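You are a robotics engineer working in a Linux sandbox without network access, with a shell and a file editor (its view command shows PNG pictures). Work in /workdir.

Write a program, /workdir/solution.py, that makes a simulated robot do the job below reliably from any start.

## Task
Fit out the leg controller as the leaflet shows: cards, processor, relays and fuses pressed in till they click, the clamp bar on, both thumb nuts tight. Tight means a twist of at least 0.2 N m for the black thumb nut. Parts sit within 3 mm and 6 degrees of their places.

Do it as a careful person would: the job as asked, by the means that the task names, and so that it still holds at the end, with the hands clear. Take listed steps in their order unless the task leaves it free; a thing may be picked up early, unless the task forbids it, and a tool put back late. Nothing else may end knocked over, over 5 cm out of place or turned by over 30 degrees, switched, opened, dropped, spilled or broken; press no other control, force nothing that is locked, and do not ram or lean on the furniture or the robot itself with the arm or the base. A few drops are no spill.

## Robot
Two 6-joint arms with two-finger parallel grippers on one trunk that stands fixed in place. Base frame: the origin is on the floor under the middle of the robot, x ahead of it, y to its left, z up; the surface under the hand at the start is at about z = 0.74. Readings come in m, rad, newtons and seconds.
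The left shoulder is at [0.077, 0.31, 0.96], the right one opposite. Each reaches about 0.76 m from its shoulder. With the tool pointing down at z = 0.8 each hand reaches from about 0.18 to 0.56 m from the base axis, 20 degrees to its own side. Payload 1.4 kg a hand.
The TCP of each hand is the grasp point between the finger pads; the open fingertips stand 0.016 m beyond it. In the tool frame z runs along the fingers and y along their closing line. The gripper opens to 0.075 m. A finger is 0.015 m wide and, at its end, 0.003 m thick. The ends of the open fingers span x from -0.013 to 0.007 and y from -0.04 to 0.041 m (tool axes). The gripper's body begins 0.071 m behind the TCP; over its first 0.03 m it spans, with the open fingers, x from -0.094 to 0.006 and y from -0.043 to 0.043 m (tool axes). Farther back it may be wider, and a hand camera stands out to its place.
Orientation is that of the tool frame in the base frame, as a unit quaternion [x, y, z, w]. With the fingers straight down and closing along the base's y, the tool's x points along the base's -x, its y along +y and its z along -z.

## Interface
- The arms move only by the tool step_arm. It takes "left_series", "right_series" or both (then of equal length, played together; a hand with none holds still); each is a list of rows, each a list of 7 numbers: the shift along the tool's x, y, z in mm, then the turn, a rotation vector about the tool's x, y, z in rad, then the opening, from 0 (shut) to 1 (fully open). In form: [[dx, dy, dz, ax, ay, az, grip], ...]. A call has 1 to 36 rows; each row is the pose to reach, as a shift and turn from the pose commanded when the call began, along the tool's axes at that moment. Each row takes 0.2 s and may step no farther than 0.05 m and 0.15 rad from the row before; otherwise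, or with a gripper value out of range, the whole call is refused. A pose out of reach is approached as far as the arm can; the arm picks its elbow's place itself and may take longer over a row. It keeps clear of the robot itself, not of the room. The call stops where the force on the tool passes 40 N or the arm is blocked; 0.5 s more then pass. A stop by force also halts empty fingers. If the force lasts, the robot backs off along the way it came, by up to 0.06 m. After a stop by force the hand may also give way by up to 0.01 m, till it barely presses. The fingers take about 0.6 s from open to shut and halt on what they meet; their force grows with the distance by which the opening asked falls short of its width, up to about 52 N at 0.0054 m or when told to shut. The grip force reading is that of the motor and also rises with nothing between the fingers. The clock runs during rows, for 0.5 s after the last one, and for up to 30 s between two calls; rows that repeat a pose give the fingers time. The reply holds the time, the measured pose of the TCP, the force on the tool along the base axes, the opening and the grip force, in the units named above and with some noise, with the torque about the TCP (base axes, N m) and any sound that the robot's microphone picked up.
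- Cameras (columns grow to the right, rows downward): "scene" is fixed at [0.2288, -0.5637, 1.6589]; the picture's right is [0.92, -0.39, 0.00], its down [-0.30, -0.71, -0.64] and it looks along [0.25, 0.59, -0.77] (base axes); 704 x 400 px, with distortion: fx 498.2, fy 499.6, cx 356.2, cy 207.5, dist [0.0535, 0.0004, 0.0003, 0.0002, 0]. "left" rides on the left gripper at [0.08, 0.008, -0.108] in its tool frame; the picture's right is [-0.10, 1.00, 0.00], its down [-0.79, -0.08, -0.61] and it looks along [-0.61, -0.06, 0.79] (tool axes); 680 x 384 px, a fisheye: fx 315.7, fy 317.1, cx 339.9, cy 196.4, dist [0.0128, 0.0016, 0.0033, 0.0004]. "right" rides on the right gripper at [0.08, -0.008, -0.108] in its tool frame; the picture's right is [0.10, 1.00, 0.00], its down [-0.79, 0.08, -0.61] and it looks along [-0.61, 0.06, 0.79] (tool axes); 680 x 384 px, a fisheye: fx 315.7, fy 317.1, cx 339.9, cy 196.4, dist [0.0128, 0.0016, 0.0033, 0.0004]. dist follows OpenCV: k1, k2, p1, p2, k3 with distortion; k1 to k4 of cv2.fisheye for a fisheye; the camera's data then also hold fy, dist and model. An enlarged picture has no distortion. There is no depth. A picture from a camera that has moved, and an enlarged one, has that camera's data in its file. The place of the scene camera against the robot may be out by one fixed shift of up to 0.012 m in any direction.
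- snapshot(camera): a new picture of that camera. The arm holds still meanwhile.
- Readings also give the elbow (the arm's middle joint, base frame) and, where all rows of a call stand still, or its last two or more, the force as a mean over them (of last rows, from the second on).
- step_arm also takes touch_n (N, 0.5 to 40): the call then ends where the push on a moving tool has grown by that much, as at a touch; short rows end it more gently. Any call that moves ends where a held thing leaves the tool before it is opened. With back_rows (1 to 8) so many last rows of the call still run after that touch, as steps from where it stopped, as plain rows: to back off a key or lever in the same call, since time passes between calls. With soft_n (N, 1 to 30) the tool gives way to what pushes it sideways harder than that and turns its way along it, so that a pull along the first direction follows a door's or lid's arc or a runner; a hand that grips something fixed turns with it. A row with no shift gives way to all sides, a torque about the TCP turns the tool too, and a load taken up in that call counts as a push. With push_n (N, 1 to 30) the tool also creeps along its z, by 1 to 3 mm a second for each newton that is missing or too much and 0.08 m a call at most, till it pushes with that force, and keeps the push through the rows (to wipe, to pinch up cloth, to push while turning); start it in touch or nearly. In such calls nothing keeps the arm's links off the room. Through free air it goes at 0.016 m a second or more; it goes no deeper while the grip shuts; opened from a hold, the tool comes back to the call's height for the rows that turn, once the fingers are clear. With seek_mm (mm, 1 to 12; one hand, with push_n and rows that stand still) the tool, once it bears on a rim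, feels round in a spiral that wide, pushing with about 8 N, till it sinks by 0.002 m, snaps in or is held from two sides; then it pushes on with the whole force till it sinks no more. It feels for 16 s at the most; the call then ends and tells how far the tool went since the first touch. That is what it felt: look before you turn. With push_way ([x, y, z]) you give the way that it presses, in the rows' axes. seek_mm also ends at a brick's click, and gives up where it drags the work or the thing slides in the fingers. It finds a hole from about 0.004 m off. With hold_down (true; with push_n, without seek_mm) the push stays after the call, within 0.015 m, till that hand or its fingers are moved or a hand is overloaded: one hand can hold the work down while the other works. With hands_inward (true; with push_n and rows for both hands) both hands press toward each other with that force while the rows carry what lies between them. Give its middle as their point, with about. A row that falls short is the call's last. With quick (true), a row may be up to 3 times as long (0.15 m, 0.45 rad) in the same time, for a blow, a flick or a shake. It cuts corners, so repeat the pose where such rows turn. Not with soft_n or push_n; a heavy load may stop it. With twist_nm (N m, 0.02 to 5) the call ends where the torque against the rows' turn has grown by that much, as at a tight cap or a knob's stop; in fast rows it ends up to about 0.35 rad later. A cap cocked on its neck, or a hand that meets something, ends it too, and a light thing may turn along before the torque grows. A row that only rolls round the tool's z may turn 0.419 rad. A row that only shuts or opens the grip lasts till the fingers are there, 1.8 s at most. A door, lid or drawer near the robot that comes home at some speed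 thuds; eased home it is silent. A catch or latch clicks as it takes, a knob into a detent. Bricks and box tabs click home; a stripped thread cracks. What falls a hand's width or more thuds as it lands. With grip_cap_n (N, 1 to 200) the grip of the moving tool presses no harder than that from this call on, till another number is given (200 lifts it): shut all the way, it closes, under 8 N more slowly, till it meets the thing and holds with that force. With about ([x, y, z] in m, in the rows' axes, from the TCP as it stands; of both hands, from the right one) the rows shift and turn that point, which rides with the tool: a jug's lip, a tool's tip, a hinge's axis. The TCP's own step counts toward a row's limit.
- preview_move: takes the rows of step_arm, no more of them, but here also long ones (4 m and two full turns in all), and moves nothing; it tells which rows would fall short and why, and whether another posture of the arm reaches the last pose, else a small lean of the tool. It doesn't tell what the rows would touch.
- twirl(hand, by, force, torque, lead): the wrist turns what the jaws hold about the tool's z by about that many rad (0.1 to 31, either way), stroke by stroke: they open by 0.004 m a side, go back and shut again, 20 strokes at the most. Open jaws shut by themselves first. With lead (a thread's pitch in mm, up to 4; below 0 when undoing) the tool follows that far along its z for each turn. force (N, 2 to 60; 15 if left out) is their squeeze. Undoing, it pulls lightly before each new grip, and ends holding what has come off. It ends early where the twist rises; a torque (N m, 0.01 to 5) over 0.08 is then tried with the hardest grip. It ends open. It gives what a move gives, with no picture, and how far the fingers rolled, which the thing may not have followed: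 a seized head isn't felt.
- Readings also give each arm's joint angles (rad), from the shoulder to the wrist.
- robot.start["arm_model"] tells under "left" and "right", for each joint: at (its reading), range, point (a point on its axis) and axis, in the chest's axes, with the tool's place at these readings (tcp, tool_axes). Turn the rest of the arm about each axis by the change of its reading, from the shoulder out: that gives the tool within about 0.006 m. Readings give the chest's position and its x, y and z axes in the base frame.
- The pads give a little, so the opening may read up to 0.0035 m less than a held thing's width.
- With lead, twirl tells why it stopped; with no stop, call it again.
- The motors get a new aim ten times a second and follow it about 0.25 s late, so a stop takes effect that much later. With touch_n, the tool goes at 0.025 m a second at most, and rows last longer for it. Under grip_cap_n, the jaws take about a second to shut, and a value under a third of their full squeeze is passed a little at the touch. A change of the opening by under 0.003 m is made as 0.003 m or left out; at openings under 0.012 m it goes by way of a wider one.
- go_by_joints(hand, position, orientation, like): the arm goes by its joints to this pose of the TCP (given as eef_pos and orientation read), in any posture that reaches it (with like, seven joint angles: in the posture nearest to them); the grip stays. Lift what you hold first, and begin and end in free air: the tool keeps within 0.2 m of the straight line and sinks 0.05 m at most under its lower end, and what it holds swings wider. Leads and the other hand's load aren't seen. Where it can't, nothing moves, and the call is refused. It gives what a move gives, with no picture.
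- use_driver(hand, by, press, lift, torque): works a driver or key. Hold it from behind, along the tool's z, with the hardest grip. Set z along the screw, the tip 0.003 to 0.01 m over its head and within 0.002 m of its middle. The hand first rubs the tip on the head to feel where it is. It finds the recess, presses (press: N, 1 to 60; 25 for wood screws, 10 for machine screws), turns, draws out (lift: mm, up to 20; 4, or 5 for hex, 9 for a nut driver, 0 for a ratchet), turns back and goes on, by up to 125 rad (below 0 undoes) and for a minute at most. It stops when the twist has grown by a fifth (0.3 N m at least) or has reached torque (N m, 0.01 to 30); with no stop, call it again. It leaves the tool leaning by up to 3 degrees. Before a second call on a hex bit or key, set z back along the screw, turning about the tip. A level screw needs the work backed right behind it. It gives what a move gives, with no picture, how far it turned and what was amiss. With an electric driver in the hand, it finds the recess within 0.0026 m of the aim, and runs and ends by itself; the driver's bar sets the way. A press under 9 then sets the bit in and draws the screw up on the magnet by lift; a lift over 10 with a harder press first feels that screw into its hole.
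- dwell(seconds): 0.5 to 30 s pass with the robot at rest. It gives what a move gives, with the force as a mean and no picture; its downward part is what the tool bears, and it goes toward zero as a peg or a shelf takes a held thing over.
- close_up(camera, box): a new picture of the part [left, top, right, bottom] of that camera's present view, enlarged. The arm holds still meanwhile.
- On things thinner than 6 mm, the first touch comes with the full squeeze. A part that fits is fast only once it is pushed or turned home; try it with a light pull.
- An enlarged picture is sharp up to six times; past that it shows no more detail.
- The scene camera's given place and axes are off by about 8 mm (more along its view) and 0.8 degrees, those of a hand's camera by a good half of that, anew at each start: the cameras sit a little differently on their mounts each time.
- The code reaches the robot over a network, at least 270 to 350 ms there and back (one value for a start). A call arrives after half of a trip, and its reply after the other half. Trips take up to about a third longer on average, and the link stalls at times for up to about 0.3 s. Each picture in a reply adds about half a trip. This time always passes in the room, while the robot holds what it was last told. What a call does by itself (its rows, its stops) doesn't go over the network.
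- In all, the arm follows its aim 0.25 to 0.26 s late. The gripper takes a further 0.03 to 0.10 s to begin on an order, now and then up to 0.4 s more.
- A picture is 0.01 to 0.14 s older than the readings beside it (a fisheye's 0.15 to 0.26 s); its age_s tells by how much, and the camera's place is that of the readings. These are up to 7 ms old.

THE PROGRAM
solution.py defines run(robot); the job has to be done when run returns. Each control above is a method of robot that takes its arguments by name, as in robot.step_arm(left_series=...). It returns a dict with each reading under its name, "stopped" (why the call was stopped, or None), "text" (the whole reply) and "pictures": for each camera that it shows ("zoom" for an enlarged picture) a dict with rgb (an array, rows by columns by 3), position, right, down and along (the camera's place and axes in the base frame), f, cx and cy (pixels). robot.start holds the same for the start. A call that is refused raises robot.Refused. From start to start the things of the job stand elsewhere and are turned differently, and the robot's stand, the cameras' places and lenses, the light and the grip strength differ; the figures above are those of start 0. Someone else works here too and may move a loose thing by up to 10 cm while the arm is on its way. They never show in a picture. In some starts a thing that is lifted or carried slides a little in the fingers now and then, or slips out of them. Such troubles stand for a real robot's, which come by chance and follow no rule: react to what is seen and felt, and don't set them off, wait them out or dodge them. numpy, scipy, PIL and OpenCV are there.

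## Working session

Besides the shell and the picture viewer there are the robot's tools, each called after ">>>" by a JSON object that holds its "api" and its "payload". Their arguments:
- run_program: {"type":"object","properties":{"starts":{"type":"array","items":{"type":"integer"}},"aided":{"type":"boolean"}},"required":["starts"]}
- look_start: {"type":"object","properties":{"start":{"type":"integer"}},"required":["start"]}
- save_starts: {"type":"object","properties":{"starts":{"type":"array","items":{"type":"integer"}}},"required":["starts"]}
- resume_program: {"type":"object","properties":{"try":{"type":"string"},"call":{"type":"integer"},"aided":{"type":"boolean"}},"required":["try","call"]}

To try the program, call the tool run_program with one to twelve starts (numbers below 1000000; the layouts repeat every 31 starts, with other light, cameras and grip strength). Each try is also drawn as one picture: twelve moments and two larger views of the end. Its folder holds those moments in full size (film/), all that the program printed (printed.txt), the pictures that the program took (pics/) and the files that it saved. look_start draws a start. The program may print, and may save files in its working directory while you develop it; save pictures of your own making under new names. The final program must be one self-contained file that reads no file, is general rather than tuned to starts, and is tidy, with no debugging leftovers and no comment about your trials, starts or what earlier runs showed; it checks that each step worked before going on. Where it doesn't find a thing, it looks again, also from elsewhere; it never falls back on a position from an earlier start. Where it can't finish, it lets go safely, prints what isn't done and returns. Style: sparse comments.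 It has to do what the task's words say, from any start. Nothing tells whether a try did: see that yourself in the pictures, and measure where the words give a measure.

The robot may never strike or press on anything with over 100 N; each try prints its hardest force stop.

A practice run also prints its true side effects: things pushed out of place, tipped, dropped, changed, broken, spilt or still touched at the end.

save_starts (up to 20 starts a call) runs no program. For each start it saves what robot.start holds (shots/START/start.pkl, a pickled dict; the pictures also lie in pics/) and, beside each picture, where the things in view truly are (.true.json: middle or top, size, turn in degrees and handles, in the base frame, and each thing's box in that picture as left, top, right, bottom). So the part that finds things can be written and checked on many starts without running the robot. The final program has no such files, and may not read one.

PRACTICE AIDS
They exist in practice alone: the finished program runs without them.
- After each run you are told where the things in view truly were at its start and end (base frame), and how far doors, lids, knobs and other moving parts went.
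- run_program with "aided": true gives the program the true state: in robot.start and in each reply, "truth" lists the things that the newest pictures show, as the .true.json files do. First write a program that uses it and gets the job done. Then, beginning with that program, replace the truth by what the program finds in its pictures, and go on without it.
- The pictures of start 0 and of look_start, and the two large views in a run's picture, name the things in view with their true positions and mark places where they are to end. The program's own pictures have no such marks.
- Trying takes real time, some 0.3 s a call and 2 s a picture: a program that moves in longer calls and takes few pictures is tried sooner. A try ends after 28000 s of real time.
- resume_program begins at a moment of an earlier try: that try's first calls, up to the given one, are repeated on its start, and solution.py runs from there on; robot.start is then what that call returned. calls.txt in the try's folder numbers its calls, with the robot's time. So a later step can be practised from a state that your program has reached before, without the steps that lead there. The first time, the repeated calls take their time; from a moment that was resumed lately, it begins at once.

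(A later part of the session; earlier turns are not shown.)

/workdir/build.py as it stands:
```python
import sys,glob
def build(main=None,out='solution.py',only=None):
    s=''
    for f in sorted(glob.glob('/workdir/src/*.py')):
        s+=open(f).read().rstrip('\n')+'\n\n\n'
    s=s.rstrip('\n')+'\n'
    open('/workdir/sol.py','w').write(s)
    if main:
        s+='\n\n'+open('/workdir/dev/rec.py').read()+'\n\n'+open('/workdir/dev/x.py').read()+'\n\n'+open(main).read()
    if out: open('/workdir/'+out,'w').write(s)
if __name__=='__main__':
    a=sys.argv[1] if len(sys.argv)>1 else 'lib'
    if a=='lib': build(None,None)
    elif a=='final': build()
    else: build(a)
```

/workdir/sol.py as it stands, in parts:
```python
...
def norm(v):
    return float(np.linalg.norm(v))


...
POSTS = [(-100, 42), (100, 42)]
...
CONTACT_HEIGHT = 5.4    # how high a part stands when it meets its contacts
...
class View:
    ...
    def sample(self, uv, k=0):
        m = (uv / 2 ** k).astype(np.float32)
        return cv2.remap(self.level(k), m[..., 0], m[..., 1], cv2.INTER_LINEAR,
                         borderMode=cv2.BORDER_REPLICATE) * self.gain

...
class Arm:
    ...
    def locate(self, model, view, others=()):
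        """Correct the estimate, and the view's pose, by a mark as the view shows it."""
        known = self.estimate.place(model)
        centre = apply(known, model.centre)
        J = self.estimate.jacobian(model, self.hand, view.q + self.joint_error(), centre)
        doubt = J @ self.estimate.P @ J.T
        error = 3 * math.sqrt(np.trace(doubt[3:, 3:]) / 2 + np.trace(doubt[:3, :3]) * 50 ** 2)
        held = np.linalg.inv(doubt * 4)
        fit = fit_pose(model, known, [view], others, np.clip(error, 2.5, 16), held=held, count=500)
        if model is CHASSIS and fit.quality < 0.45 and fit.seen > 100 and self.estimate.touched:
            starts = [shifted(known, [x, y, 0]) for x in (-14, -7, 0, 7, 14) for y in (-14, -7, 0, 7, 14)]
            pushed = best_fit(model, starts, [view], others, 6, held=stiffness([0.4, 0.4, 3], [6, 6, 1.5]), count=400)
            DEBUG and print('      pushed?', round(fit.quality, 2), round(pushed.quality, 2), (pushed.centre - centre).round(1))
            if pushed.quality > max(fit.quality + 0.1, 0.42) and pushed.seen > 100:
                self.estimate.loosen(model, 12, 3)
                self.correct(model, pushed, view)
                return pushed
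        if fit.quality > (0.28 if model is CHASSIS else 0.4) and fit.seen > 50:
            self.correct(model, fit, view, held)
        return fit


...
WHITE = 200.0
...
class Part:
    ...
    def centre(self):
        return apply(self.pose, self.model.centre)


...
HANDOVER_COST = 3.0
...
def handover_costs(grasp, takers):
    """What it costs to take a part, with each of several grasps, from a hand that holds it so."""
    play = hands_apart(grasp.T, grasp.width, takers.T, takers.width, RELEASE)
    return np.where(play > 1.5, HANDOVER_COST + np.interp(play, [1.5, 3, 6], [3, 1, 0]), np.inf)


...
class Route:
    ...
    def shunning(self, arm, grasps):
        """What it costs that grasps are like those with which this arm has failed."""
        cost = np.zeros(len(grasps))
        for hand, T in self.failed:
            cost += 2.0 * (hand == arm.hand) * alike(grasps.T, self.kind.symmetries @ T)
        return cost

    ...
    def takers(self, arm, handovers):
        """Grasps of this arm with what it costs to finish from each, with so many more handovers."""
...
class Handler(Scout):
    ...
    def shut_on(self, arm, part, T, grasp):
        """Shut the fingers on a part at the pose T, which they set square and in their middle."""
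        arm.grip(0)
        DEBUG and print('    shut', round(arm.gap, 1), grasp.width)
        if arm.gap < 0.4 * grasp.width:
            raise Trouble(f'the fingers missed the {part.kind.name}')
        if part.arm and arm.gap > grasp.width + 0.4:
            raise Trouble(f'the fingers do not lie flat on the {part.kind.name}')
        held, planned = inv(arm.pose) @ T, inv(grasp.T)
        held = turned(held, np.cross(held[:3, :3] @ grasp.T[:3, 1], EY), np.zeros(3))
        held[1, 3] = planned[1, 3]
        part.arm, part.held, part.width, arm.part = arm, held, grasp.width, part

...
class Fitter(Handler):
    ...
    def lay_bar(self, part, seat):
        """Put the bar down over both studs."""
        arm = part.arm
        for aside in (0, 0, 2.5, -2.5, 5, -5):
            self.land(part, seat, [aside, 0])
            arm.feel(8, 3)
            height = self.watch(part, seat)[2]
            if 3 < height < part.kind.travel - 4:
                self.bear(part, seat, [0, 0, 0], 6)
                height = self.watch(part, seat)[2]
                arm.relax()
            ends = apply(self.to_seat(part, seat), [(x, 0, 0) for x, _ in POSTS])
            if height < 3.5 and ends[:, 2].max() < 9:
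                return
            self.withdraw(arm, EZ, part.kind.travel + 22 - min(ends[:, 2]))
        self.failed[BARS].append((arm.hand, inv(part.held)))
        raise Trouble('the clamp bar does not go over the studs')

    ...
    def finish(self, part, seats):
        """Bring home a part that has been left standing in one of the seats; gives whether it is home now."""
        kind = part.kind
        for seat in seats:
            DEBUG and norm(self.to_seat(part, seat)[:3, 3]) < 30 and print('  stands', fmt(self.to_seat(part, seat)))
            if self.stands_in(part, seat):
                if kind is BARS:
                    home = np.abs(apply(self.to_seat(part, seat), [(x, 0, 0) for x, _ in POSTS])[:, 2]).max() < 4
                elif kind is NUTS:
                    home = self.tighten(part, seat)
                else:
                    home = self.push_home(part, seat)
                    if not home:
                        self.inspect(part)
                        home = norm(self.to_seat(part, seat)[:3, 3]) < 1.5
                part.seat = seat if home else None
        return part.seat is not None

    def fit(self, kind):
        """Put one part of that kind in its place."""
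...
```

```bash
cd /workdir && cat src/50_world.py src/27_kinds.py
```

```text
# ---------------------------------------------------------------- what lies where

BENCH = (290, -660), (810, 680)
MARK_COLOURS = {CHASSIS: ('pcb', PCB_TOP), CARD_BOARD: ('mat', 11), FUSE_BOARD: ('mat', 11)}
LOOKALIKES = {'green': ('green',), 'red': ('red', 'orange'), 'orange': ('orange', 'red', 'brass'),
              'yellow': ('yellow', 'brass'), 'dark': MATERIALS}
WHITE = 200.0
VIEW_PLAY = 0.7


class Part:
    def __init__(self, kind, fit, score):
        self.kind, self.model, self.T = kind, kind.model, fit.T
        self.score, self.support = score, fit.quality * fit.seen
        self.arm = self.held = self.width = self.seat = None
        self.doubt, self.tried = 1.0, []

    @property
    def pose(self):
        if self.arm:
            return self.arm.pose @ self.held
        return self.T

    @property
    def centre(self):
        return apply(self.pose, self.model.centre)


class World:
    def __init__(self):
        self.estimate = Estimate()
        self.parts = []
        self.fixtures = []

    @property
    def chassis(self):
        return self.estimate.place(CHASSIS)

    def over_chassis(self, point):
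        return bool(np.all(np.abs(apply(inv(self.chassis), point)[:2]) < [120, 75]))

    def loose(self, kind=None):
        return [p for p in self.parts if p.arm is None and p.seat is None and kind in (None, p.kind)]

    def missing(self, kind):
        return len(kind.seats) - sum(p.kind is kind for p in self.parts)

    def marks(self):
        return [(model, self.estimate.place(model)) for model in self.estimate.found]

    def things(self, without=(), near=None, reach=70):
        """(model, pose) of all things but those named, or of those near a point."""
        out = [(model, T) for model, T in self.marks() + self.fixtures if model not in without]
        out += [(p.model, p.pose if p.seat is None else self.chassis @ p.seat) for p in self.parts if p not in without]
        return [(m, T) for m, T in out if near is None or norm(apply(T, m.centre) - near) < m.radius + reach]

    def find_mark(self, model, view):
        """Search one view for the chassis or a board that is not known yet."""
        colour, height = MARK_COLOURS[model]
        ground = Ground(view, *BENCH, TABLE + height, 4.0)
        for other, T in self.marks():
            ground.open *= 1 - ground.cover(other, T, 8)
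        if ground.mask(colour).sum() * 16 < 9000:
            return False
        starts = flat_guesses(model, colour, [ground], TABLE, 4)
        if not starts:
            return False
        held = stiffness(4, 20) if model is CHASSIS else stiffness([0.5, 0.5, 4], [12, 12, 2])
        starts = [shifted(T, d) for T in starts for d in ([0, 0, 0], [9, 0, 0], [-9, 0, 0], [0, 9, 0], [0, -9, 0])]
        fit = best_fit(model, starts, [view], error=12, held=held, count=400)
        if fit.quality < 0.45 or fit.seen < 120 or overlap(model, fit.T, colour, view)[0] < 0.55:
            return False
        if model is not CHASSIS:
            twin = FUSE_BOARD if model is CARD_BOARD else CARD_BOARD
            if fit_pose(twin, fit.T, [view], error=2, held=held, count=400).quality > fit.quality - 0.08:
                return False
        self.estimate.add(model, fit.T)
        view.arm.correct(model, fit, view)
        view.arm.settled = True
        return True

    def find_leaflet(self, views):
        grounds = [Ground(view, *BENCH, TABLE, 6.0) for view in views]
        for ground in grounds:
            for model, T in self.marks():
                ground.open *= 1 - ground.cover(model, T, 8)
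        fits = [fit_pose(LEAFLET, T, views, self.marks(), 30, stiffness([1, 1, 8], [25, 25, 2]), play=2)
                for T in flat_guesses(LEAFLET_FOOT, 'white', grounds, TABLE, 3)]
        fits = sorted((fit for fit in fits if fit.quality > 0.4), key=lambda fit: -fit.quality * fit.seen)
        self.fixtures = [(LEAFLET, fit.T) for fit in fits[:1]]

    def take_bearings(self, view):
        """Correct the estimate by the marks in a new view."""
        arm = view.arm
        if not arm.settled:
            if CHASSIS in self.estimate.found:
                self.recover(CHASSIS, view)
            else:
                self.find_mark(CHASSIS, view)
            if not arm.settled:
                return
            self.white_balance(view)
        for model, T in self.marks():
            if view.inside(view.project(apply(T, model.wire(12.0)))[0]).mean() > 0.15:
                arm.locate(model, view, self.things([model], apply(T, model.centre), 140))

    def review(self, views):
        """Put earlier views right by what is known now."""
        for view in views:
            self.estimate.moved(view.arm.hand, np.ones(6))
            view.T = view.arm.pose_at(view.q) @ view.arm.mount
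            self.take_bearings(view)
            self.estimate.moved(view.arm.hand, np.ones(6))

    def recover(self, model, view):
        """Find a known mark again where the arm's or the mark's place is far out."""
        colour, height = MARK_COLOURS[model]
        known = self.estimate.place(model)
        ground = Ground(view, known[:2, 3] - 260, known[:2, 3] + 260, TABLE + height, 4.0)
        starts = [T for T in flat_guesses(model, colour, [ground], TABLE, 4) if angle(T[:3, :3], known[:3, :3]) < 1]
        starts = [shifted(T, d) for T in starts + [known]
                  for d in ([0, 0, 0], [9, 0, 0], [-9, 0, 0], [0, 9, 0], [0, -9, 0])]
        fit = best_fit(model, starts, [view], self.things([model]), error=12, held=stiffness(4, 20), count=400)
        if fit.quality < 0.45 or fit.seen < 100:
            return False
        view.arm.correct(model, fit, view)
        view.arm.settled = True
        return True

    def white_balance(self, view):
        spots = np.array([(x + a, y + b, z) for x, y, z in CARD_SEATS for a in (-4, 4) for b in range(-20, 21, 4)])
        uv = view.project(apply(self.chassis, spots))[0]
        uv = uv[view.inside(uv, 2) & (view.cast(self.marks(), uv)[1] == MAT['white'])]
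        if len(uv) > 15:
            view.arm.white = np.median(view.sample(uv[None])[0], axis=0) / view.gain
            view.arm.gain = np.clip(WHITE / view.arm.white, 0.75, 1.8)
            view.balance(view.arm.gain)

    def score(self, kind, fit, others):
        """How well a fitted pose agrees with the pictures' edges and colours, and with resting on something."""
        shares, areas = np.array([overlap(kind.model, fit.T, kind.colours[0], v, others) for v in fit.views]).T
        return fit.quality * float(shares @ areas / (areas.sum() + 20)) * self.rests(kind, fit.T, others)

    def rests(self, kind, T, others):
        if T[2, 3] > TABLE + 110 or any(p.arm and norm(p.centre - T[:3, 3]) < 60 for p in self.parts):
            return 1.0
        pts = kind.model.wire(3.0)
        world = apply(T, pts)
        gaps = np.min([world[:, 2] - TABLE] + [m.distance(apply(inv(S), world)) for m, S in others], axis=0)
        sunk = -min(gaps[pts[:, 2] >= 0].min(), (world[:, 2] - TABLE).min())
        return float(step(sunk, 9, 2.5) * step(gaps.min(), 12, 3)) * 0.7 + 0.3

    def best_views(self, point, views, others, count=3):
        """Up to `count` views that show a point large, unhidden and from different sides."""
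        rated = []
        ring = np.array([[0, 0, 8], [12, 0, 6], [-12, 0, 6], [0, 12, 6], [0, -12, 6]])
        for view in views:
            uv, depth = view.project(point + ring)
            shown = view.inside(uv, 3) & (view.cast(others, uv)[0] > depth - 15)
            if shown.mean() > 0.5:
                rated.append((shown.mean() ** 2 * view.f / depth[0], unit(view.T[:3, 3] - point), view))
        out = []
        while rated and len(out) < count:
            _, way, view = rated.pop(int(np.argmax([r[0] for r in rated])))
            out.append(view)
            rated = [(worth * (0.5 + 0.5 * step(norm(w - way), 0.05, 0.4)), w, v) for worth, w, v in rated]
        return out

    def recognise(self, kind, point, views, others, starts=()):
        """The part of that kind near the point, as it fits best; its doubt is how near another way of lying comes."""
        starts = list(starts)
        for view in views[:2]:
            starts += guesses(kind.model, kind.colours, view, point, others, reach=kind.model.radius / 3, keep=7)
        found = self.candidates(kind, starts, views, others)
        if found[0].score > 0.12:
            starts = kind.tumbled(kind.laid_flat(found[0].T))
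            if np.abs(found[0].T[2, :3]).max() < math.cos(12 * DEG):
                starts += kind.tumbled(found[0].T)
            found += self.candidates(kind, starts, views, others)
        best = max(found, key=lambda part: part.score)
        best.doubt = max([0] + [p.score / (best.score + 1e-6) for p in found if kind.turn(p.T, best.T) > 25 * DEG])
        return best

    def candidates(self, kind, starts, views, others):
        rough = [fit_pose(kind.model, T, views, others, 5, stiffness(15, 6), 90, finest=1, play=VIEW_PLAY)
                 for T in starts]
        kept = []
        for fit in sorted(rough, key=lambda fit: -self.score(kind, fit, others)):
            if len(kept) < 4 and all(kind.turn(fit.T, k.T) > 6 * DEG or norm(fit.centre - k.centre) > 2 for k in kept):
                kept.append(fit)
        return sorted((self.refine(kind, fit.T, fit.views, others) for fit in kept), key=lambda part: -part.score)

    def refine(self, kind, T, views, others, error=2.0):
        fit = fit_pose(kind.model, T, views, others, error, stiffness(10, 4), 160, play=VIEW_PLAY)
        return Part(kind, fit, self.score(kind, fit, others))

    def find_at(self, views, places):
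        """Look for missing parts in places where they stand upright."""
        for kind, board, place in places:
            if self.missing(kind) and board in self.estimate.found:
                T = self.estimate.place(board) @ pose(None, place)
                centre = apply(T, kind.model.centre)
                others = self.things(near=centre)
                shown = self.best_views(centre, views, others)
                if shown and all(norm(p.centre - centre) > 10 for p in self.parts):
                    part = self.refine(kind, T, shown, others, 3)
                    DEBUG and part.score > 0.1 and print('   holder', kind.name, centre.round(), round(part.score, 2))
                    if part.score > 0.27:
                        self.parts.append(part)

    def unexplained(self, ground, colour):
        covered = np.zeros(ground.open.shape, np.uint8)
        for model, T in self.things():
            if model is CHASSIS or model not in MARK_COLOURS:
                covered |= ground.cover(model, T, 2, LOOKALIKES.get(colour, ()) if model is CHASSIS else None)
        return ground.open * (1 - covered)

    def lift(self, point, colour, views):
        """Slide a point along the best view's ray to where the other views have that colour, too."""
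        eye = views[0].T[:3, 3]
        floor = TABLE + (PCB_TOP if self.over_chassis(point) else 0)
        heights = floor + np.arange(4, 42, 2.0)
        along = eye + (point - eye) * ((heights - eye[2]) / (point[2] - eye[2]))[:, None]
        cloud = along[:, None] + np.array(list(itertools.product((-9, -3, 3, 9), (-9, -3, 3, 9), (0,))))
        agree = sum(v.mask(colour, v.project(cloud)[0], v.level_for(point, 3)).mean(1) for v in views)
        weight = np.exp(12 * (agree - agree.max()) - 0.5 * ((heights - floor - 18) / 12) ** 2)
        return weight @ along / weight.sum()

    def refresh(self, views, but=()):
        """Put the loose parts that the views show right, and forget those that are gone."""
        for part in self.loose():
            others = self.things([part], part.centre)
            shown = self.best_views(part.centre, views, others)
            if part not in but and part.kind is not BARS and len(shown) > 1:
                found = self.refine(part.kind, part.T, shown, others, 4)
                if found.score < 0.2:
                    self.parts.remove(part)
                elif found.score > part.score - 0.1:
                    part.T, part.score = found.T, found.score

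    def find_bar(self, views, grounds):
        for start in flat_guesses(BAR, 'orange', grounds, TABLE + 15, 1):
            centre = apply(start, BAR.centre)
            others = self.things(near=centre, reach=130)
            shown = [self.best_views(apply(start, [x, 0, 8]), views, others, 2) for x in (-90, 0, 90)]
            shown = list(dict.fromkeys(v for some in shown for v in some))
            starts = [shifted(start, start[:3, :3] @ [x, 0, z]) for x in (-12, 0, 12) for z in (-12, 4)]
            fit = best_fit(BAR, starts, shown, others, error=9, held=stiffness([3, 3, 5], 12), play=VIEW_PLAY)
            score = self.score(BARS, fit, others) if shown else 0
            if score > 0.25:
                self.parts.append(Part(BARS, fit, score))

    def find_parts(self, views, low, high):
        """Add the parts that show in the views, between two corners, and are not known yet."""
        grounds = [Ground(view, low, high, TABLE + 18, 2.0) for view in views]
        if self.missing(BARS):
            self.find_bar(views, grounds)
        self.find_at(views, HOLDERS)
        kinds = [k for k in KINDS if k is not BARS]
        for colour in dict.fromkeys(k.colours[0] for k in kinds):
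            masks, spent = None, np.ones(grounds[0].open.shape, np.float32)
            for _ in range(9):
                wanted = [k for k in kinds if k.colours[0] == colour and self.missing(k)]
                if not wanted:
                    break
                masks = masks or [g.mask(colour) for g in grounds]
                opens = [self.unexplained(g, colour) for g in grounds]
                evidence = cv2.GaussianBlur(sum(m * o for m, o in zip(masks, opens)), (0, 0), 3)
                evidence *= spent / (cv2.GaussianBlur(sum(g.open for g in grounds), (0, 0), 3) + 0.3)
                at = np.unravel_index(evidence.argmax(), evidence.shape)
                if evidence[at] < 0.12:
                    break
                point = grounds[0].point(at)
                others = self.things(near=point)
                shown = self.best_views(point, views, others)
                cv2.circle(spent, (int(at[1]), int(at[0])), 7, 0, -1)
                if shown:
                    point = self.lift(point, colour, shown)
                    found = [self.recognise(k, point, shown, others) for k in wanted]
                    part = max(found, key=lambda p: p.score)
                    DEBUG and print('   cand', colour, point.round(), round(float(evidence[at]), 2), len(shown), [round(float(p.score), 2) for p in found])
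                    if part.score > 0.25:
                        self.parts.append(part)
        if self.estimate.touched:
            self.find_at(views, [(kind, CHASSIS, seat[:3, 3] + share * kind.travel * EZ)
                                 for kind in KINDS for seat in kind.seats for share in (0.05, 0.55)])
CONTACT_HEIGHT = 5.4    # how high a part stands when it meets its contacts


class Kind:
    """A sort of part: its looks, its seats on the chassis, and the pairs of faces that it can be held by.

    A pair of faces is (axis, the box between them as three ranges, what it costs to use it).
    `travel` is how far the part sinks from where it first touches its seat;
    `fussiness` is the cost per mm of holding it off its middle meanwhile; `crown` is where to press it.
    """

    def __init__(self, name, model, colours, seats, travel, faces, crown=None, turns=1, fussiness=0.1):
        self.name, self.model, self.colours, self.travel, self.faces = name, model, colours, travel, faces
        self.seats = [pose(None, seat) for seat in seats]
        self.symmetries = np.array([pose(rot(EZ * 2 * math.pi * k / turns)) for k in range(turns)])
        self.round, self.fussiness, self.crown = turns > 4, fussiness, crown
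        self.body = (model.low[0] + model.high[0]) / 2
        self.mouth = (travel + CONTACT_HEIGHT) / 2

    def nearest(self, T, like):
        """Of the poses that look the same as T, the one that is turned most like another."""
        if self.round:
            return pose(frame(T[:3, 2], like[:3, 1]), T[:3, 3])
        return min(T @ self.symmetries, key=lambda S: angle(S[:3, :3], like[:3, :3]))

    def turn(self, A, B):
        return angle(self.nearest(A, B)[:3, :3], B[:3, :3])

    def tumbled(self, T):
        """The other ways that the body can lie in the same place."""
        out = []
        for R in Rotation.create_group('O').as_matrix():
            S = T @ pose(R, self.body - R @ self.body)
            if all(self.turn(S, other) > 0.5 for other in out):
                out.append(S)
        return out

    def skew(self, held):
        """The turn that lays the faces flat on the pads, for a pose in the tool's frame."""
        face = held[:3, np.abs(held[1, :3]).argmax()]
        return np.cross(face, EY) * np.sign(face[1]) * (not self.round)

    def squared(self, held, within=0.0):
        """That pose, turned till its skew is no more than a degree, or than `within`."""
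        skew = self.skew(held)
        return turned(held, skew * max(1 - max(within, DEG) / (norm(skew) + 1e-9), 0), apply(held, self.model.centre))

    def laid_flat(self, T):
        up = T[:3, np.abs(T[2, :3]).argmax()]
        return turned(T, np.cross(up, EZ) * np.sign(up[2]), apply(T, self.body))


CARDS = Kind('motor card', CARD, ['purple', 'gold'], CARD_SEATS, 7.55,
             [(0, [(-1.2, 9), (-15, 15), (13, 36)], 0), (1, [(-0.8, 0.8), (-22, 22), (0, 38)], 0.3),
              (1, [(1, 9), (-15.1, 15.1), (13, 36)], 0.2), (2, [(-0.8, 0.8), (-2, 19), (-7.5, 38)], 4)], (2, 0, 38))
PROCESSORS = Kind('processor', PROCESSOR, ['red', 'black'], [PROCESSOR_SEAT], 7.0,
                  [(0, [(-9, 9), (-9, 17), (4, 16)], 0), (1, [(-9, 9), (-9, 17), (4, 16)], 0),
                   (0, [(-14, 14), (-27, 27), (2.5, 4)], 0.4), (1, [(-14, 14), (-27, 27), (2.5, 4)], 0.8)], (0, 0, 16))
RELAYS = Kind('relay', RELAY, ['blue'], RELAY_SEATS, 10.0,
              [(0, [(-11, 11), (-14, 14), (0, 25)], 0), (1, [(-11, 11), (-14, 14), (0, 25)], 0),
               (2, [(-6.5, 6.5), (-11, 11), (-10, 25)], 4)], (0, 0, 25), turns=2)
FUSE_KINDS = [Kind(colour + ' fuse', FUSES[colour], [colour], [seat], 10.8,
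                   [(0, [(-4.3, 4.3), (-14.4, 14.4), (0, 21)], 0), (1, [(-4.2, 4.2), (-14.4, 14.4), (0, 21)], 0),
                    (2, [(-0.4, 0.4), (-12, 12), (-10.8, 21)], 4)], (0, 0, 21), turns=2)
              for colour, seat in zip(FUSE_COLOURS, FUSE_SEATS)][::-1]
BARS = Kind('clamp bar', BAR, ['orange'], [(0, 42, POST_TOP)], STUD_TOP - POST_TOP,
            [(1, [(-90, 90), (-10, 10), (0, 8)], 0), (2, [(-90, 90), (-10, 10), (0, 8)], 1)], turns=2, fussiness=0)
NUTS = Kind('thumb nut', NUT, ['dark', 'gold'], [(*post, POST_TOP + BAR_HEIGHT) for post in POSTS],
            STUD_TOP - POST_TOP - BAR_HEIGHT,
            [(1, [(-0.5, 0.5), (-12.7, 12.7), (5, 15)], 0), (2, [(-6, 6), (-6, 6), (0, 15)], 1)], turns=24)
HOLDERS = ([(CARDS, CARD_BOARD, (x, -58.1, 20.1)) for x in (-84, -28, 28, 84)] +
           [(PROCESSORS, FUSE_BOARD, (-72, 25, 19.3))] + [(RELAYS, FUSE_BOARD, (x, 24.9, 22)) for x in (5, 77)] +
           [(kind, FUSE_BOARD, (x, -62.1, 23.2)) for kind in FUSE_KINDS for x in (-84, -28, 28, 84)])
KINDS = [CARDS, PROCESSORS, RELAYS, *FUSE_KINDS, BARS, NUTS]
```

```bash
cd /workdir && cat dev/ed.py && cat dev/full.py && cat dev/rec.py && cat dev/x.py && cat dev/feas.py && sed -n 1,30p src/10_geom.py
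```

```text
def sub(f,a,b):
    f='/workdir/src/'+f+('' if f.endswith('.py') else '.py') if '/' not in f else f
    s=open(f).read(); assert s.count(a)==1,(f,a,s.count(a)); open(f,'w').write(s.replace(a,b))
def between_(f,a,b,new):
    f='/workdir/src/'+f+('' if f.endswith('.py') else '.py') if '/' not in f else f
    s=open(f).read(); assert s.count(a)==1,(f,a,s.count(a)); i=s.index(a); j=len(s) if b is None else s.index(b,i+1)
    open(f,'w').write(s[:i]+new+s[j:])
def run(robot):
    robot = Rec(robot); REC.append(robot); t0 = _time.time()
    fitter = robot.F = Fitter(robot)
    left = [kind for kind in KINDS for _ in kind.seats]
    if fitter.persist(fitter.ready) and fitter.persist(fitter.survey):
        while left and fitter.persist(fitter.fit, left[0]):
            print('time', left.pop(0).name, round(_time.time() - t0), round(_time.process_time()))
    fitter.persist(fitter.clear_away)
    print('END', [k.name for k in left])
import pickle as _pk, time as _time, os as _os
np.set_printoptions(precision=2, suppress=True, linewidth=170)
class Rec:
    def __init__(s, robot, pics=True):
        s.robot = robot; s.start = robot.start; s.Refused = robot.Refused
        s.f = open('log.pk', 'wb'); s.n = 0; s.pics = pics; s.F = None; s.truth = []
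        s.put('start', {}, robot.start)
    def put(s, name, k, r):
        r = dict(r)
        P = {}
        for c, p in (r.get('pictures') or {}).items():
            p = dict(p)
            rgb = p.pop('rgb')
            if s.pics: p['png'] = cv2.imencode('.jpg', rgb[..., ::-1], [cv2.IMWRITE_JPEG_QUALITY, 98, cv2.IMWRITE_JPEG_SAMPLING_FACTOR, cv2.IMWRITE_JPEG_SAMPLING_FACTOR_444])[1]
            P[c] = p
        r['pictures'] = P
        _pk.dump((s.n, name, k, r), s.f); s.f.flush()
    def note(s, k, **r):
        _pk.dump((s.n, 'note', k, r), s.f); s.f.flush()
    def __getattr__(s, name):
        fn = getattr(s.robot, name)
        def call(**k):
            if name == 'close_up' and s.F is not None:
                _os.makedirs('st', exist_ok=True); save(s, f'st/{s.n}.pk', F=s.F)
            r = fn(**k); s.n += 1
            s.truth = r.get('truth') or s.truth
            s.put(name, k, r)
            return r
        return call
def rpose(r, h):
    return pose(Rotation.from_quat(r[h + '_orientation']).as_matrix(), np.array(r[h + '_eef_pos']) * 1000)
def _named():
    out = {}
    for k, v in list(globals().items()):
        if isinstance(v, dict) and k.isupper():
            out.update({f'{k}:{j}': w for j, w in v.items() if type(w).__name__ in ('Model', 'Kind')})
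        elif isinstance(v, list) and k == 'FUSE_KINDS':
            out.update({f'{k}:{j}': w for j, w in enumerate(v)})
        elif type(v).__name__ in ('Model', 'Kind') or (isinstance(v, type) and v.__module__ == Rec.__module__): out[k] = v
    return out
def save(robot, name, **k):
    ids = {id(v): n for n, v in _named().items()}; ids[id(robot)] = 'ROBOT'
    class P(_pk.Pickler):
        def persistent_id(s, o):
            if type(o).__name__ == 'View': return 'NONE'
            if isinstance(o, dict) and 'pictures' in o and o['pictures']: return 'NONE'
            return ids.get(id(o))
    with open(name if '.' in name else f'/workdir/tmp/{name}.pk', 'wb') as f: P(f).dump(k)
def restore(robot, name):
    G = _named(); G['ROBOT'] = robot; G['NONE'] = None
    class U(_pk.Unpickler):
        def persistent_load(s, n): return G[n]
    return U(open(name if '.' in name else f'/workdir/tmp/{name}.pk', 'rb')).load()
DEBUG = True
def fmt(T): return f'{T[:3, 3].round(1)}r{(rotvec(T[:3, :3]) / DEG).round(1)}'.replace('  ', ' ').replace('[ ', '[')
_print = print
_DBG = []
def print(*a):
    if not _DBG: _DBG.append(open('dbg.txt', 'w') if 'runs/' in _os.getcwd() else __import__('sys').stdout)
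    _print(f'{REC[0].n if REC else 0:4d}', *a, flush=True, file=_DBG[0])
REC = []
def point(robot, **k):
    save(robot, f'ck{robot.n}.pk', **k); print('CHECKPOINT', robot.n)
import traceback
def res(robot, run, n):
    robot = Rec(robot); REC.append(robot); robot.n = n
    F = robot.F = restore(robot, f'/workdir/runs/{run}/st/{n}.pk')['F']
    return robot, F
def TRUTH(F, name):
    return [(t['centre'], t['yaw'], t['tilt']) for t in F.robot.truth if name in t['name'] and 'board' not in t['name']]
from dev.off import *
import json,pickle
class A0(Arm):
    def __init__(s,hand): s.hand=hand; s.estimate=Estimate(); s.slack=0
arms=[A0(h) for h in HANDS]
for k in KINDS:
    t=time.time(); g=grasps_of(k); print(k.name,len(g),len(np.unique(g.sort)),np.bincount(g.sort//48000),round(time.time()-t,1))
for s in range(31):
    T=json.load(open(f'shots/{s}/pics/000_scene.true.json')); T=T if isinstance(T,list) else T['things']
    c=[t for t in T if 'chassis' in t['name']]
    if not c: print(s,'none'); continue
    c=c[0]; C=pose(rot(EZ*c['yaw']*DEG),[c['centre'][0]*1000,c['centre'][1]*1000,TABLE]); things=[(CHASSIS,C)]; out=[]; t=time.time()
    for k in KINDS:
        for seat in k.seats:
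            H=Heights(things); g=grasps_of(k); r=[]
            for a in arms:
                cost=seat_costs(a,H,k,C@seat,g); i=np.unravel_index(cost.argmin(),cost.shape)
                r.append((cost[i],math.acos(np.clip(-(C@seat@k.symmetries[i[0]]@g.T[i[1]])[2,2],-1,1))/DEG))
            out.append('/'.join('-' if not np.isfinite(x[0]) else f'{x[0]:.0f}' for x in r)+f'@{min(r)[1]:.0f}')
            things.append((k.model,C@seat))
    print(s,C[:2,3].round(),c['yaw'],' '.join(out),round(time.time()-t))
import copy
import functools
import itertools
import math

import cv2
import numpy as np
from scipy.spatial.transform import Rotation

# Lengths are in mm throughout; poses are 4 x 4 matrices.

DEBUG = False
DEG = math.pi / 180
EX, EY, EZ = np.eye(3)


def unit(v):
    v = np.asarray(v, float)
    return v / (np.linalg.norm(v, axis=-1, keepdims=True) + 1e-12)


def norm(v):
    return float(np.linalg.norm(v))


def rot(w):
    return cv2.Rodrigues(np.asarray(w, float))[0]


def rotvec(R):
```

```bash
cd /workdir && cat src/25_things.py
```

```text
# ---------------------------------------------------------------- the things

FINGER = [(16, -5.5, 2.63), (-9.2, -28.7, 7.2), (-20, -36.6, 11.4), (-35, -51.3, 17.8),
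          (-46, -71, 22.4), (-56, -91, 22.8)]    # z, x of the swept edge, thickness
TIP_Z, FINGER_EDGE = 16.0, 6.2


def pad_relief(z):
    return -0.32 + (TIP_Z - z) * 0.0386


@functools.lru_cache(400)
def gripper_model(gap):
    solids = []
    for s in (-1, 1):
        rings = [[(x, s * (gap / 2 + y), z) for x, y in ((FINGER_EDGE, pad_relief(z)), (FINGER_EDGE, out),
                                                         (swept, out), (swept, pad_relief(z)))]
                 for z, swept, out in FINGER]
        for k in range(5):
            solids.append(Solid(rings[k + 1], rings[k], 'finger', weight=float(k < 4)))
            solids[-1].sharp[:] = False
        solids.append(box((-90, 6), (s * gap / 2, s * (gap / 2 + 23)), (-66, -54), 'finger', weight=0))
    solids += [box((-94, 6), (-48, 48), (-80, -66), 'finger', weight=0),
               rod((-44, 0), 30, (-200, -80), 'finger', sides=8, weight=0)]
    return Model(solids)


TABLE = 740.0
FUSE_COLOURS = ['yellow', 'green', 'orange', 'red']
PCB_TOP, POST_TOP, STUD_TOP, BAR_HEIGHT = 23.6, 70.3, 90.0, 8.0
CARD_SEATS = [(-54 + 36 * i, 42, 32.6) for i in range(4)]
FUSE_SEATS = [(-102 + 26 * i, -38, 35.6) for i in range(4)]
RELAY_SEATS = [(62, -38, 34.6), (100, -38, 34.6)]
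PROCESSOR_SEAT = (18, -38, 32.0)
POSTS = [(-100, 42), (100, 42)]


def chassis_model():
    z = PCB_TOP
    solids = [box((-118, 118), (-73, 73), (z - 1.5, z), 'pcb'),
              box((-120, 120), (-75, 75), (0, 20), 'metal', weight=0),
              box(span(7, 6), (-63.6, -22.6), (z, 32), 'black'),
              box(span(29, 6), (-63.6, -12.6), (z, 32), 'black')]
    for x, y, top in CARD_SEATS:
        solids += [box(span(x, 14), span(y, 48), (z, top), 'white'),
                   slit(span(x, 1.9), (y - 19.2, y - 6.9), top), slit(span(x, 1.9), (y - 3.2, y + 19.1), top)]
    for (x, y, top), colour in zip(FUSE_SEATS, FUSE_COLOURS):
        solids += [box(span(x, 13), span(y, 34), (z, top), 'black'),
                   box(span(x, 13), span(-61, 7.2), (z, z + 0.1), colour)]
        solids += [slit(span(x, 1.3), span(y + s * 8.2, 8.3), top) for s in (-1, 1)]
    for x, y, top in RELAY_SEATS:
        solids.append(box(span(x, 25), span(y, 31), (z, top), 'cream'))
        solids += [slit(span(x + a, 1.3), span(y + b, 6.6), top) for a in (-6, 6) for b in (-8, 8)]
    for post in POSTS:
        solids += [rod(post, 6.35, (z, POST_TOP), 'brass', sides=6), rod(post, 3, (POST_TOP, STUD_TOP), 'metal')]
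    return Model(solids)


def board_solids():
    return [box(span(0, 250), span(0, 200.6), (10.9, 11), 'mat'),
            box(span(0, 250), span(0, 200), (0, 10.9), 'metal', weight=0),
            box(span(0, 250), (95.2, 101), (11, 25.5), 'grey', weight=0.3)]


def card_board_model():
    solids = board_solids() + [box(span(x, 11), span(8, 30), (11, 19), 'grey') for x in (-67, 67)]
    for x in (-84, -28, 28, 84):
        solids += [box(span(x, 17), span(-58.1, 50), (11, 20.1), 'grey'), slit(span(x, 2.1), span(-58.1, 39.6), 20.1)]
    return Model(solids)


def fuse_board_model():
    solids = board_solids() + [box(span(-72, 32), span(25, 56), (11, 19.3), 'grey', weight=0.3)]
    for x in (-84, -28, 28, 84):
        solids += [box(span(x, 14.1), span(-62.1, 36), (11, 23.2), 'grey'), slit(span(x, 1.6), span(-62.1, 25.5), 23.2)]
    for x in (5, 77):
        solids.append(box(span(x, 26.1), span(24.9, 34.2), (11, 22), 'grey'))
        solids += [slit(span(x + a, 1.6), span(24.9, 23.5), 22) for a in (-6, 6)]
    return Model(solids)


def card_model():
    solids = [box(span(0, 1.55), (-22, 22), (3.8, 38), 'purple'), box((-3.92, 6.92), (-22, 22), (0, 3.8), 'purple'),
              box(span(0, 1.55), (-19, -7.1), (-7.55, 0), 'gold'), box(span(0, 1.55), (-2.9, 19), (-7.55, 0), 'gold'),
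              box((0.78, 3.1), span(0, 30.2), (13, 36), 'metal')]
    solids += [box((3.1, 9.04), span(4.785 * i, 1.5), (13, 36), 'metal') for i in range(-3, 4)]
    solids += [rod((y, 8.4), 3.1, (0.78, 6.7), 'black', axis=0, sides=12) for y in (-13, -4)]
    solids += [box((-2.04, -0.78), span(y, w), span(z, w), 'black')
               for y, z, w in ((0, 22, 10), (13, 10, 5), (-14, 10, 5), (14, 30, 4))]
    return Model(solids)


def processor_model():
    solids = [box((-14, 14), (-27, 27), (2.5, 4), 'red'), box(span(0, 8.5), (-27, -19.7), (4, 7.5), 'metal', 0.8),
              box((-9, 9), span(4, 26), (4, 6.7), 'black')]
    solids += [box((-9, 9), span(4.03 + 4.07 * i, 1.6), (6.7, 16), 'black') for i in range(-3, 4)]
    for x, end in ((-11, 13.4), (11, 23.5)):
        solids += [box(span(x, 2.54), (-23.6, end), (0, 2.5), 'black'),
                   box(span(x, 0.6), (-22.6, end - 1), (-7, 0), 'gold', weight=0.3)]
    return Model(solids)


def relay_model():
    return Model([box(span(0, 22.1), span(0, 28), (0, 25), 'blue', 1.05)] +
                 [box(span(x, 0.85), span(y, 6.2), (-10, 0), 'metal') for x in (-6, 6) for y in (-8, 8)])


def fuse_model(colour):
    return Model([box(span(0, 8.4), span(0, 29.1), (-0.15, 19.5), colour, 0.7),
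                  box(span(0, 9.4), span(0, 29.3), (17.8, 21.2), colour, 0.6)] +
                 [box(span(0, 0.8), span(y, 7.8), (-10.8, 0), 'metal') for y in (-8.2, 8.2)])


def bar_model():
    a = np.linspace(-1, 1, 9) * math.pi / 2
    end = np.c_[100 + 10 * np.cos(a), 10 * np.sin(a)]
    low, high = [np.c_[np.vstack([end, -end]), np.full(18, z)] for z in (0, BAR_HEIGHT)]
    return Model([Solid(low, high, 'orange', smooth=True)] +
                 [rod((x, 0), 3.3, span(z, 0.04), 'slot', sides=12) for x in (-100, 100) for z in (0, BAR_HEIGHT)])


def nut_model():
    return Model([rod((0, 0), 12.6, (5, 14), 'dark', sides=20), rod((0, 0), (12.6, 12), (14, 15), 'dark', sides=20),
                  rod((0, 0), 7.3, (0, 5), 'gold'),
                  rod((0, 0), 3.2, span(15, 0.04), 'slot', sides=12), rod((0, 0), 3.6, span(0, 0.04), 'slot', sides=12)],
                 rough=0.025)


CHASSIS, CARD_BOARD, FUSE_BOARD = chassis_model(), card_board_model(), fuse_board_model()
CARD, PROCESSOR, RELAY, BAR, NUT = card_model(), processor_model(), relay_model(), bar_model(), nut_model()
FUSES = {colour: fuse_model(colour) for colour in FUSE_COLOURS}
LEAFLET = Model([Solid(*[[(x + a, y, z) for a, y in ((0, -210), (2, -210), (2, 210), (0, 210))]
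                         for x, z in ((0, 7), (148.5, 264))], 'white')])
LEAFLET_FOOT = Model([box((0, 50), span(0, 420), (0, 1), 'white'), box((-30, 0), span(0, 460), (0, 1), 'mat')])
```

```bash
cd /workdir && mkdir -p old/src_055 && cp src/* old/src_055/ && cat > dev/e1.py <<'EOF'
from dev.ed import *
sub('40_arm', """            if pushed.quality > max(fit.quality + 0.1, 0.42) and pushed.seen > 100:
""", """            slight = norm(pushed.centre - centre) < 10 and abs(pushed.centre[2] - centre[2]) < 3
            if pushed.quality > max(fit.quality + 0.1, 0.33 if slight else 0.42) and pushed.seen > 100:
""")
sub('70_job', "if height < 3.5 and ends[:, 2].max() < 9:", "if height < 7 and ends[:, 2].max() < 11:")
sub('70_job', "for x, _ in POSTS])[:, 2]).max() < 4\n", "for x, _ in POSTS])[:, 2]).max() < 5.5\n")
sub('27_kinds', """        self.mouth = (travel + CONTACT_HEIGHT) / 2
""", """        self.mouth = (travel + CONTACT_HEIGHT) / 2
        self.widths = [float(np.ptp(ranges[axis])) for axis, ranges, _ in faces]
""")
sub('65_hands', """        if part.arm and arm.gap > grasp.width + 0.4:
""", """        if arm.gap > (grasp.width + 0.4 if part.arm else max(part.kind.widths) + 2):
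""")
sub('55_grasps', """    return np.where(play > 1.5, HANDOVER_COST + np.interp(play, [1.5, 3, 6], [3, 1, 0]), np.inf)
""", """    same_faces = np.abs(takers.T[:, :3, 1] @ grasp.T[:3, 1]) > 0.9
    return np.where(play > 1.5, HANDOVER_COST + np.interp(play - 2 * same_faces, [-0.5, 1.5, 3, 6], [6, 3, 1, 0]), np.inf)
""")
sub('55_grasps', "cost += 2.0 * (hand == arm.hand)", "cost += 3.0 * (hand == arm.hand)")
sub('50_world', """            view.arm.white = np.median(view.sample(uv[None])[0], axis=0) / view.gain
            view.arm.gain = np.clip(WHITE / view.arm.white, 0.75, 1.8)
""", """            white = np.median(view.sample(uv[None])[0], axis=0) / view.gain
            view.arm.gain = np.clip(WHITE / white, 0.75, 1.8)
""")
EOF
python3 -m dev.e1 && python3 build.py && grep -n "\.white" -r dev src | head; grep -h "shut " runs/05[45]_start*/dbg.txt | awk '{print $NF, $(NF-1)}' | sort -n | awk '{k=$1; d=$2-$1; n[k]++; if(!(k in lo)||d<lo[k])lo[k]=d; if(!(k in hi)||d>hi[k])hi[k]=d} END{for(k in n) print k, n[k], lo[k], hi[k]}' | sort -n
```

```text
dev/e1.py:20:sub('50_world', """            view.arm.white = np.median(view.sample(uv[None])[0], axis=0) / view.gain
dev/e1.py:21:            view.arm.gain = np.clip(WHITE / view.arm.white, 0.75, 1.8)
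src/50_world.py:102:            self.white_balance(view)
8.0 1 -1.3 -1.3
8.6 76 -1.3 4.1
10.2 55 -1.9 -1.2
15.0 1 -0.5 -0.5
18.0 16 -1.3 8.7
20.0 29 -13.3 9.5
22.0 35 -1.3 -0.3
25.4 50 -1.5 -0.3
26.0 15 -1.3 -0.8
28.0 62 -1.4 -0.6
28.8 131 -20.8 5.2
30.2 15 -1.6 -1.2
31.8 10 -0.6 -0.3
35.0 5 -1.3 -0.9
44.0 54 -1.2 -0.7
45.5 2 -1.3 -1.1
54.0 3 -1.1 -0.9
```

```bash
cd /workdir && export OMP_NUM_THREADS=1 OPENBLAS_NUM_THREADS=1 && time python3 -m dev.feas
```

```text
motor card 5777 675 [ 875 2720  310 1872] 1.8
processor 6648 743 [ 884  816 2864 2084] 1.9
relay 15276 1612 [5580 5292 4404] 0.9
red fuse 11208 988 [5388 3668 2152] 0.6
orange fuse 11208 988 [5388 3668 2152] 0.5
green fuse 11208 988 [5388 3668 2152] 0.5
yellow fuse 11208 988 [5388 3668 2152] 0.6
clamp bar 4052 316 [1824 2228] 0.9
thumb nut 4046 312 [ 966 3080] 0.3
0 [470.  54.] 34.0 0/1@0 0/1@0 0/3@0 0/7@0 1/1@15 1/2@30 1/4@30 0/1@15 0/0@0 0/0@0 0/0@0 0/0@0 1/1@0 1/7@15 6
1 [497. -70.] 3.0 1/1@15 2/1@15 3/1@15 5/2@30 5/0@15 13/1@30 -/1@30 4/0@0 2/0@0 1/0@0 1/0@0 0/0@15 1/1@0 5/5@45 5
2 [510. -63.] -15.0 1/1@15 2/1@15 4/2@30 -/4@45 5/1@15 7/1@30 -/1@30 1/0@15 1/0@0 1/0@0 0/0@0 0/0@15 1/1@15 8/5@45 5
3 [528. 135.] -172.0 2/-@30 2/-@15 1/4@15 1/3@15 0/11@0 0/4@0 0/3@0 0/-@15 1/-@15 1/-@30 1/-@30 0/2@15 5/9@45 1/2@0 4
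4 [566. 139.] -89.0 2/-@30 2/-@30 2/13@30 3/9@30 0/7@15 1/3@15 1/2@30 0/11@0 0/21@0 0/-@0 0/-@0 23/-@90 2/-@30 5/6@45 3
5 [509. 132.] -91.0 1/-@15 1/11@0 1/8@15 2/4@15 0/4@0 0/1@0 0/1@15 0/8@0 0/10@0 0/-@0 0/-@0 2/7@15 1/-@15 2/3@30 4
6 [473.  51.] 76.0 0/1@0 0/1@0 0/2@0 0/2@0 0/2@15 0/4@15 0/8@15 1/1@15 1/1@30 1/1@15 1/0@15 0/0@15 1/1@0 1/5@0 5
7 [506.  54.] 171.0 2/3@30 1/2@30 1/1@15 1/1@15 0/4@0 0/1@0 0/1@0 1/4@15 1/10@30 1/12@30 2/-@30 0/1@15 5/5@45 1/1@0 5
8 [511.  59.] 160.0 2/2@30 2/2@15 1/1@15 0/1@0 0/5@0 0/2@0 0/1@0 1/4@15 1/5@30 2/11@30 5/13@30 0/2@15 5/5@45 1/1@0 5
9 [520.  50.] -90.0 1/7@30 2/4@30 2/4@30 3/2@30 1/1@15 1/0@15 1/0@15 0/1@15 0/4@0 0/4@15 0/7@0 4/5@30 2/9@30 5/2@30 5
10 [513.  55.] 85.0 1/1@15 1/2@15 0/3@0 0/4@0 1/6@30 1/13@30 1/-@15 1/4@30 1/2@30 2/1@30 4/1@30 0/1@15 2/1@15 1/5@0 5
11 [504.  55.] 159.0 2/2@30 1/2@15 1/1@15 0/1@0 0/3@0 0/1@0 0/1@0 1/4@15 1/4@30 1/7@30 4/13@30 0/2@15 5/5@30 1/1@0 5
12 [534.  89.] 81.0 1/2@15 0/3@0 0/8@0 0/13@0 2/15@30 1/-@30 1/-@30 1/7@30 1/4@30 1/4@30 2/2@30 0/1@15 2/2@15 1/9@0 5
13 [512.  44.] -99.0 2/9@30 2/4@30 2/3@30 2/2@30 0/1@15 0/0@15 1/0@15 0/2@15 0/3@0 0/7@0 0/11@0 -/3@30 2/10@30 5/2@30 6
14 [518.  67.] -1.0 0/3@0 1/4@15 1/9@15 2/20@30 1/3@30 2/4@30 4/8@45 1/1@15 0/1@15 0/0@0 0/0@0 0/4@0 1/2@0 4/11@30 5
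15 [494. -58.] -152.0 4/2@30 3/1@15 3/0@0 2/0@0 0/0@0 0/0@0 0/0@0 1/1@15 1/1@30 1/1@30 2/3@30 -/0@15 5/4@30 2/1@0 6
16 [519. 157.] -87.0 1/-@15 1/18@15 1/9@15 2/6@15 0/4@0 0/3@0 0/1@15 0/9@0 0/13@0 0/-@0 0/-@0 2/15@15 1/-@15 2/5@30 5
17 [476.  55.] -92.0 1/4@15 1/4@15 2/2@15 2/2@30 0/1@0 0/0@15 0/0@0 0/1@0 0/2@0 0/3@0 0/5@0 1/2@15 1/6@0 2/2@30 6
18 [520.  50.] -90.0 1/7@30 2/4@30 2/4@30 3/2@30 1/1@15 1/0@15 1/0@15 0/1@15 0/4@0 0/4@15 0/7@0 4/5@30 2/9@30 5/2@30 6
19 [474. -55.] -85.0 2/2@30 2/1@15 4/1@15 6/0@0 1/0@0 1/0@0 4/0@0 0/0@0 0/0@15 0/0@15 0/0@0 1/1@15 1/2@15 6/1@0 5
20 [507. -76.] 170.0 -/1@15 9/1@15 3/0@0 3/0@0 1/1@15 0/0@15 0/0@0 2/1@30 -/2@30 -/3@30 -/13@60 2/0@15 15/2@30 2/1@0 5
21 [496.  38.] 32.0 0/1@0 0/2@0 1/3@15 1/-@15 1/1@30 1/3@30 4/5@30 1/1@30 1/0@15 0/0@0 0/0@0 0/0@0 1/1@0 2/9@30 6
22 [520.  50.] -90.0 1/7@30 2/4@30 2/4@30 3/2@30 1/1@15 1/0@15 1/0@15 0/1@15 0/4@0 0/4@15 0/7@0 4/5@30 2/9@30 5/2@30 5
23 [515. -60.] -97.0 3/3@30 4/2@30 4/2@30 6/1@15 2/1@0 3/0@0 4/0@0 1/0@15 1/1@15 0/1@15 0/1@15 13/2@30 2/5@30 9/1@15 6
24 [491.  29.] 166.0 2/2@30 1/1@15 1/1@15 1/1@15 0/2@0 0/1@0 0/1@0 1/4@15 1/4@30 1/5@30 3/13@30 0/0@15 5/3@30 1/1@0 6
25 [497.   1.] -9.0 0/2@0 1/2@15 1/3@15 2/4@30 1/1@15 3/1@30 5/3@30 1/0@15 0/0@15 0/0@0 0/0@0 0/1@15 1/1@0 5/5@45 5
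26 [520.  61.] -93.0 2/9@30 2/5@30 2/4@30 2/3@30 1/1@15 1/1@15 1/0@15 0/3@15 0/4@15 0/7@0 0/10@0 5/5@30 2/10@15 5/2@30 6
27 [474. 111.] 159.0 1/2@15 0/2@0 0/2@0 0/1@0 0/6@0 0/3@0 0/2@0 0/4@0 0/4@15 1/8@15 1/13@30 0/3@15 2/5@30 1/1@0 6
28 [520.  50.] -90.0 1/7@30 2/4@30 2/4@30 3/2@30 1/1@15 1/0@15 1/0@15 0/1@15 0/4@0 0/4@15 0/7@0 4/5@30 2/9@30 5/2@30 6
29 [521.  49.] 79.0 1/1@15 1/2@15 0/4@0 0/8@0 2/6@30 1/17@30 1/-@30 1/4@30 1/2@30 2/1@30 4/1@30 0/0@15 2/1@15 1/5@0 5
30 [514. -35.] -93.0 2/3@30 3/2@30 4/2@30 5/1@30 2/1@15 2/0@0 3/0@0 1/0@15 0/1@15 0/1@15 0/1@15 5/3@30 2/5@30 7/1@15 6
real	2m50.796s
user	2m41.831s
sys	0m6.941s
```

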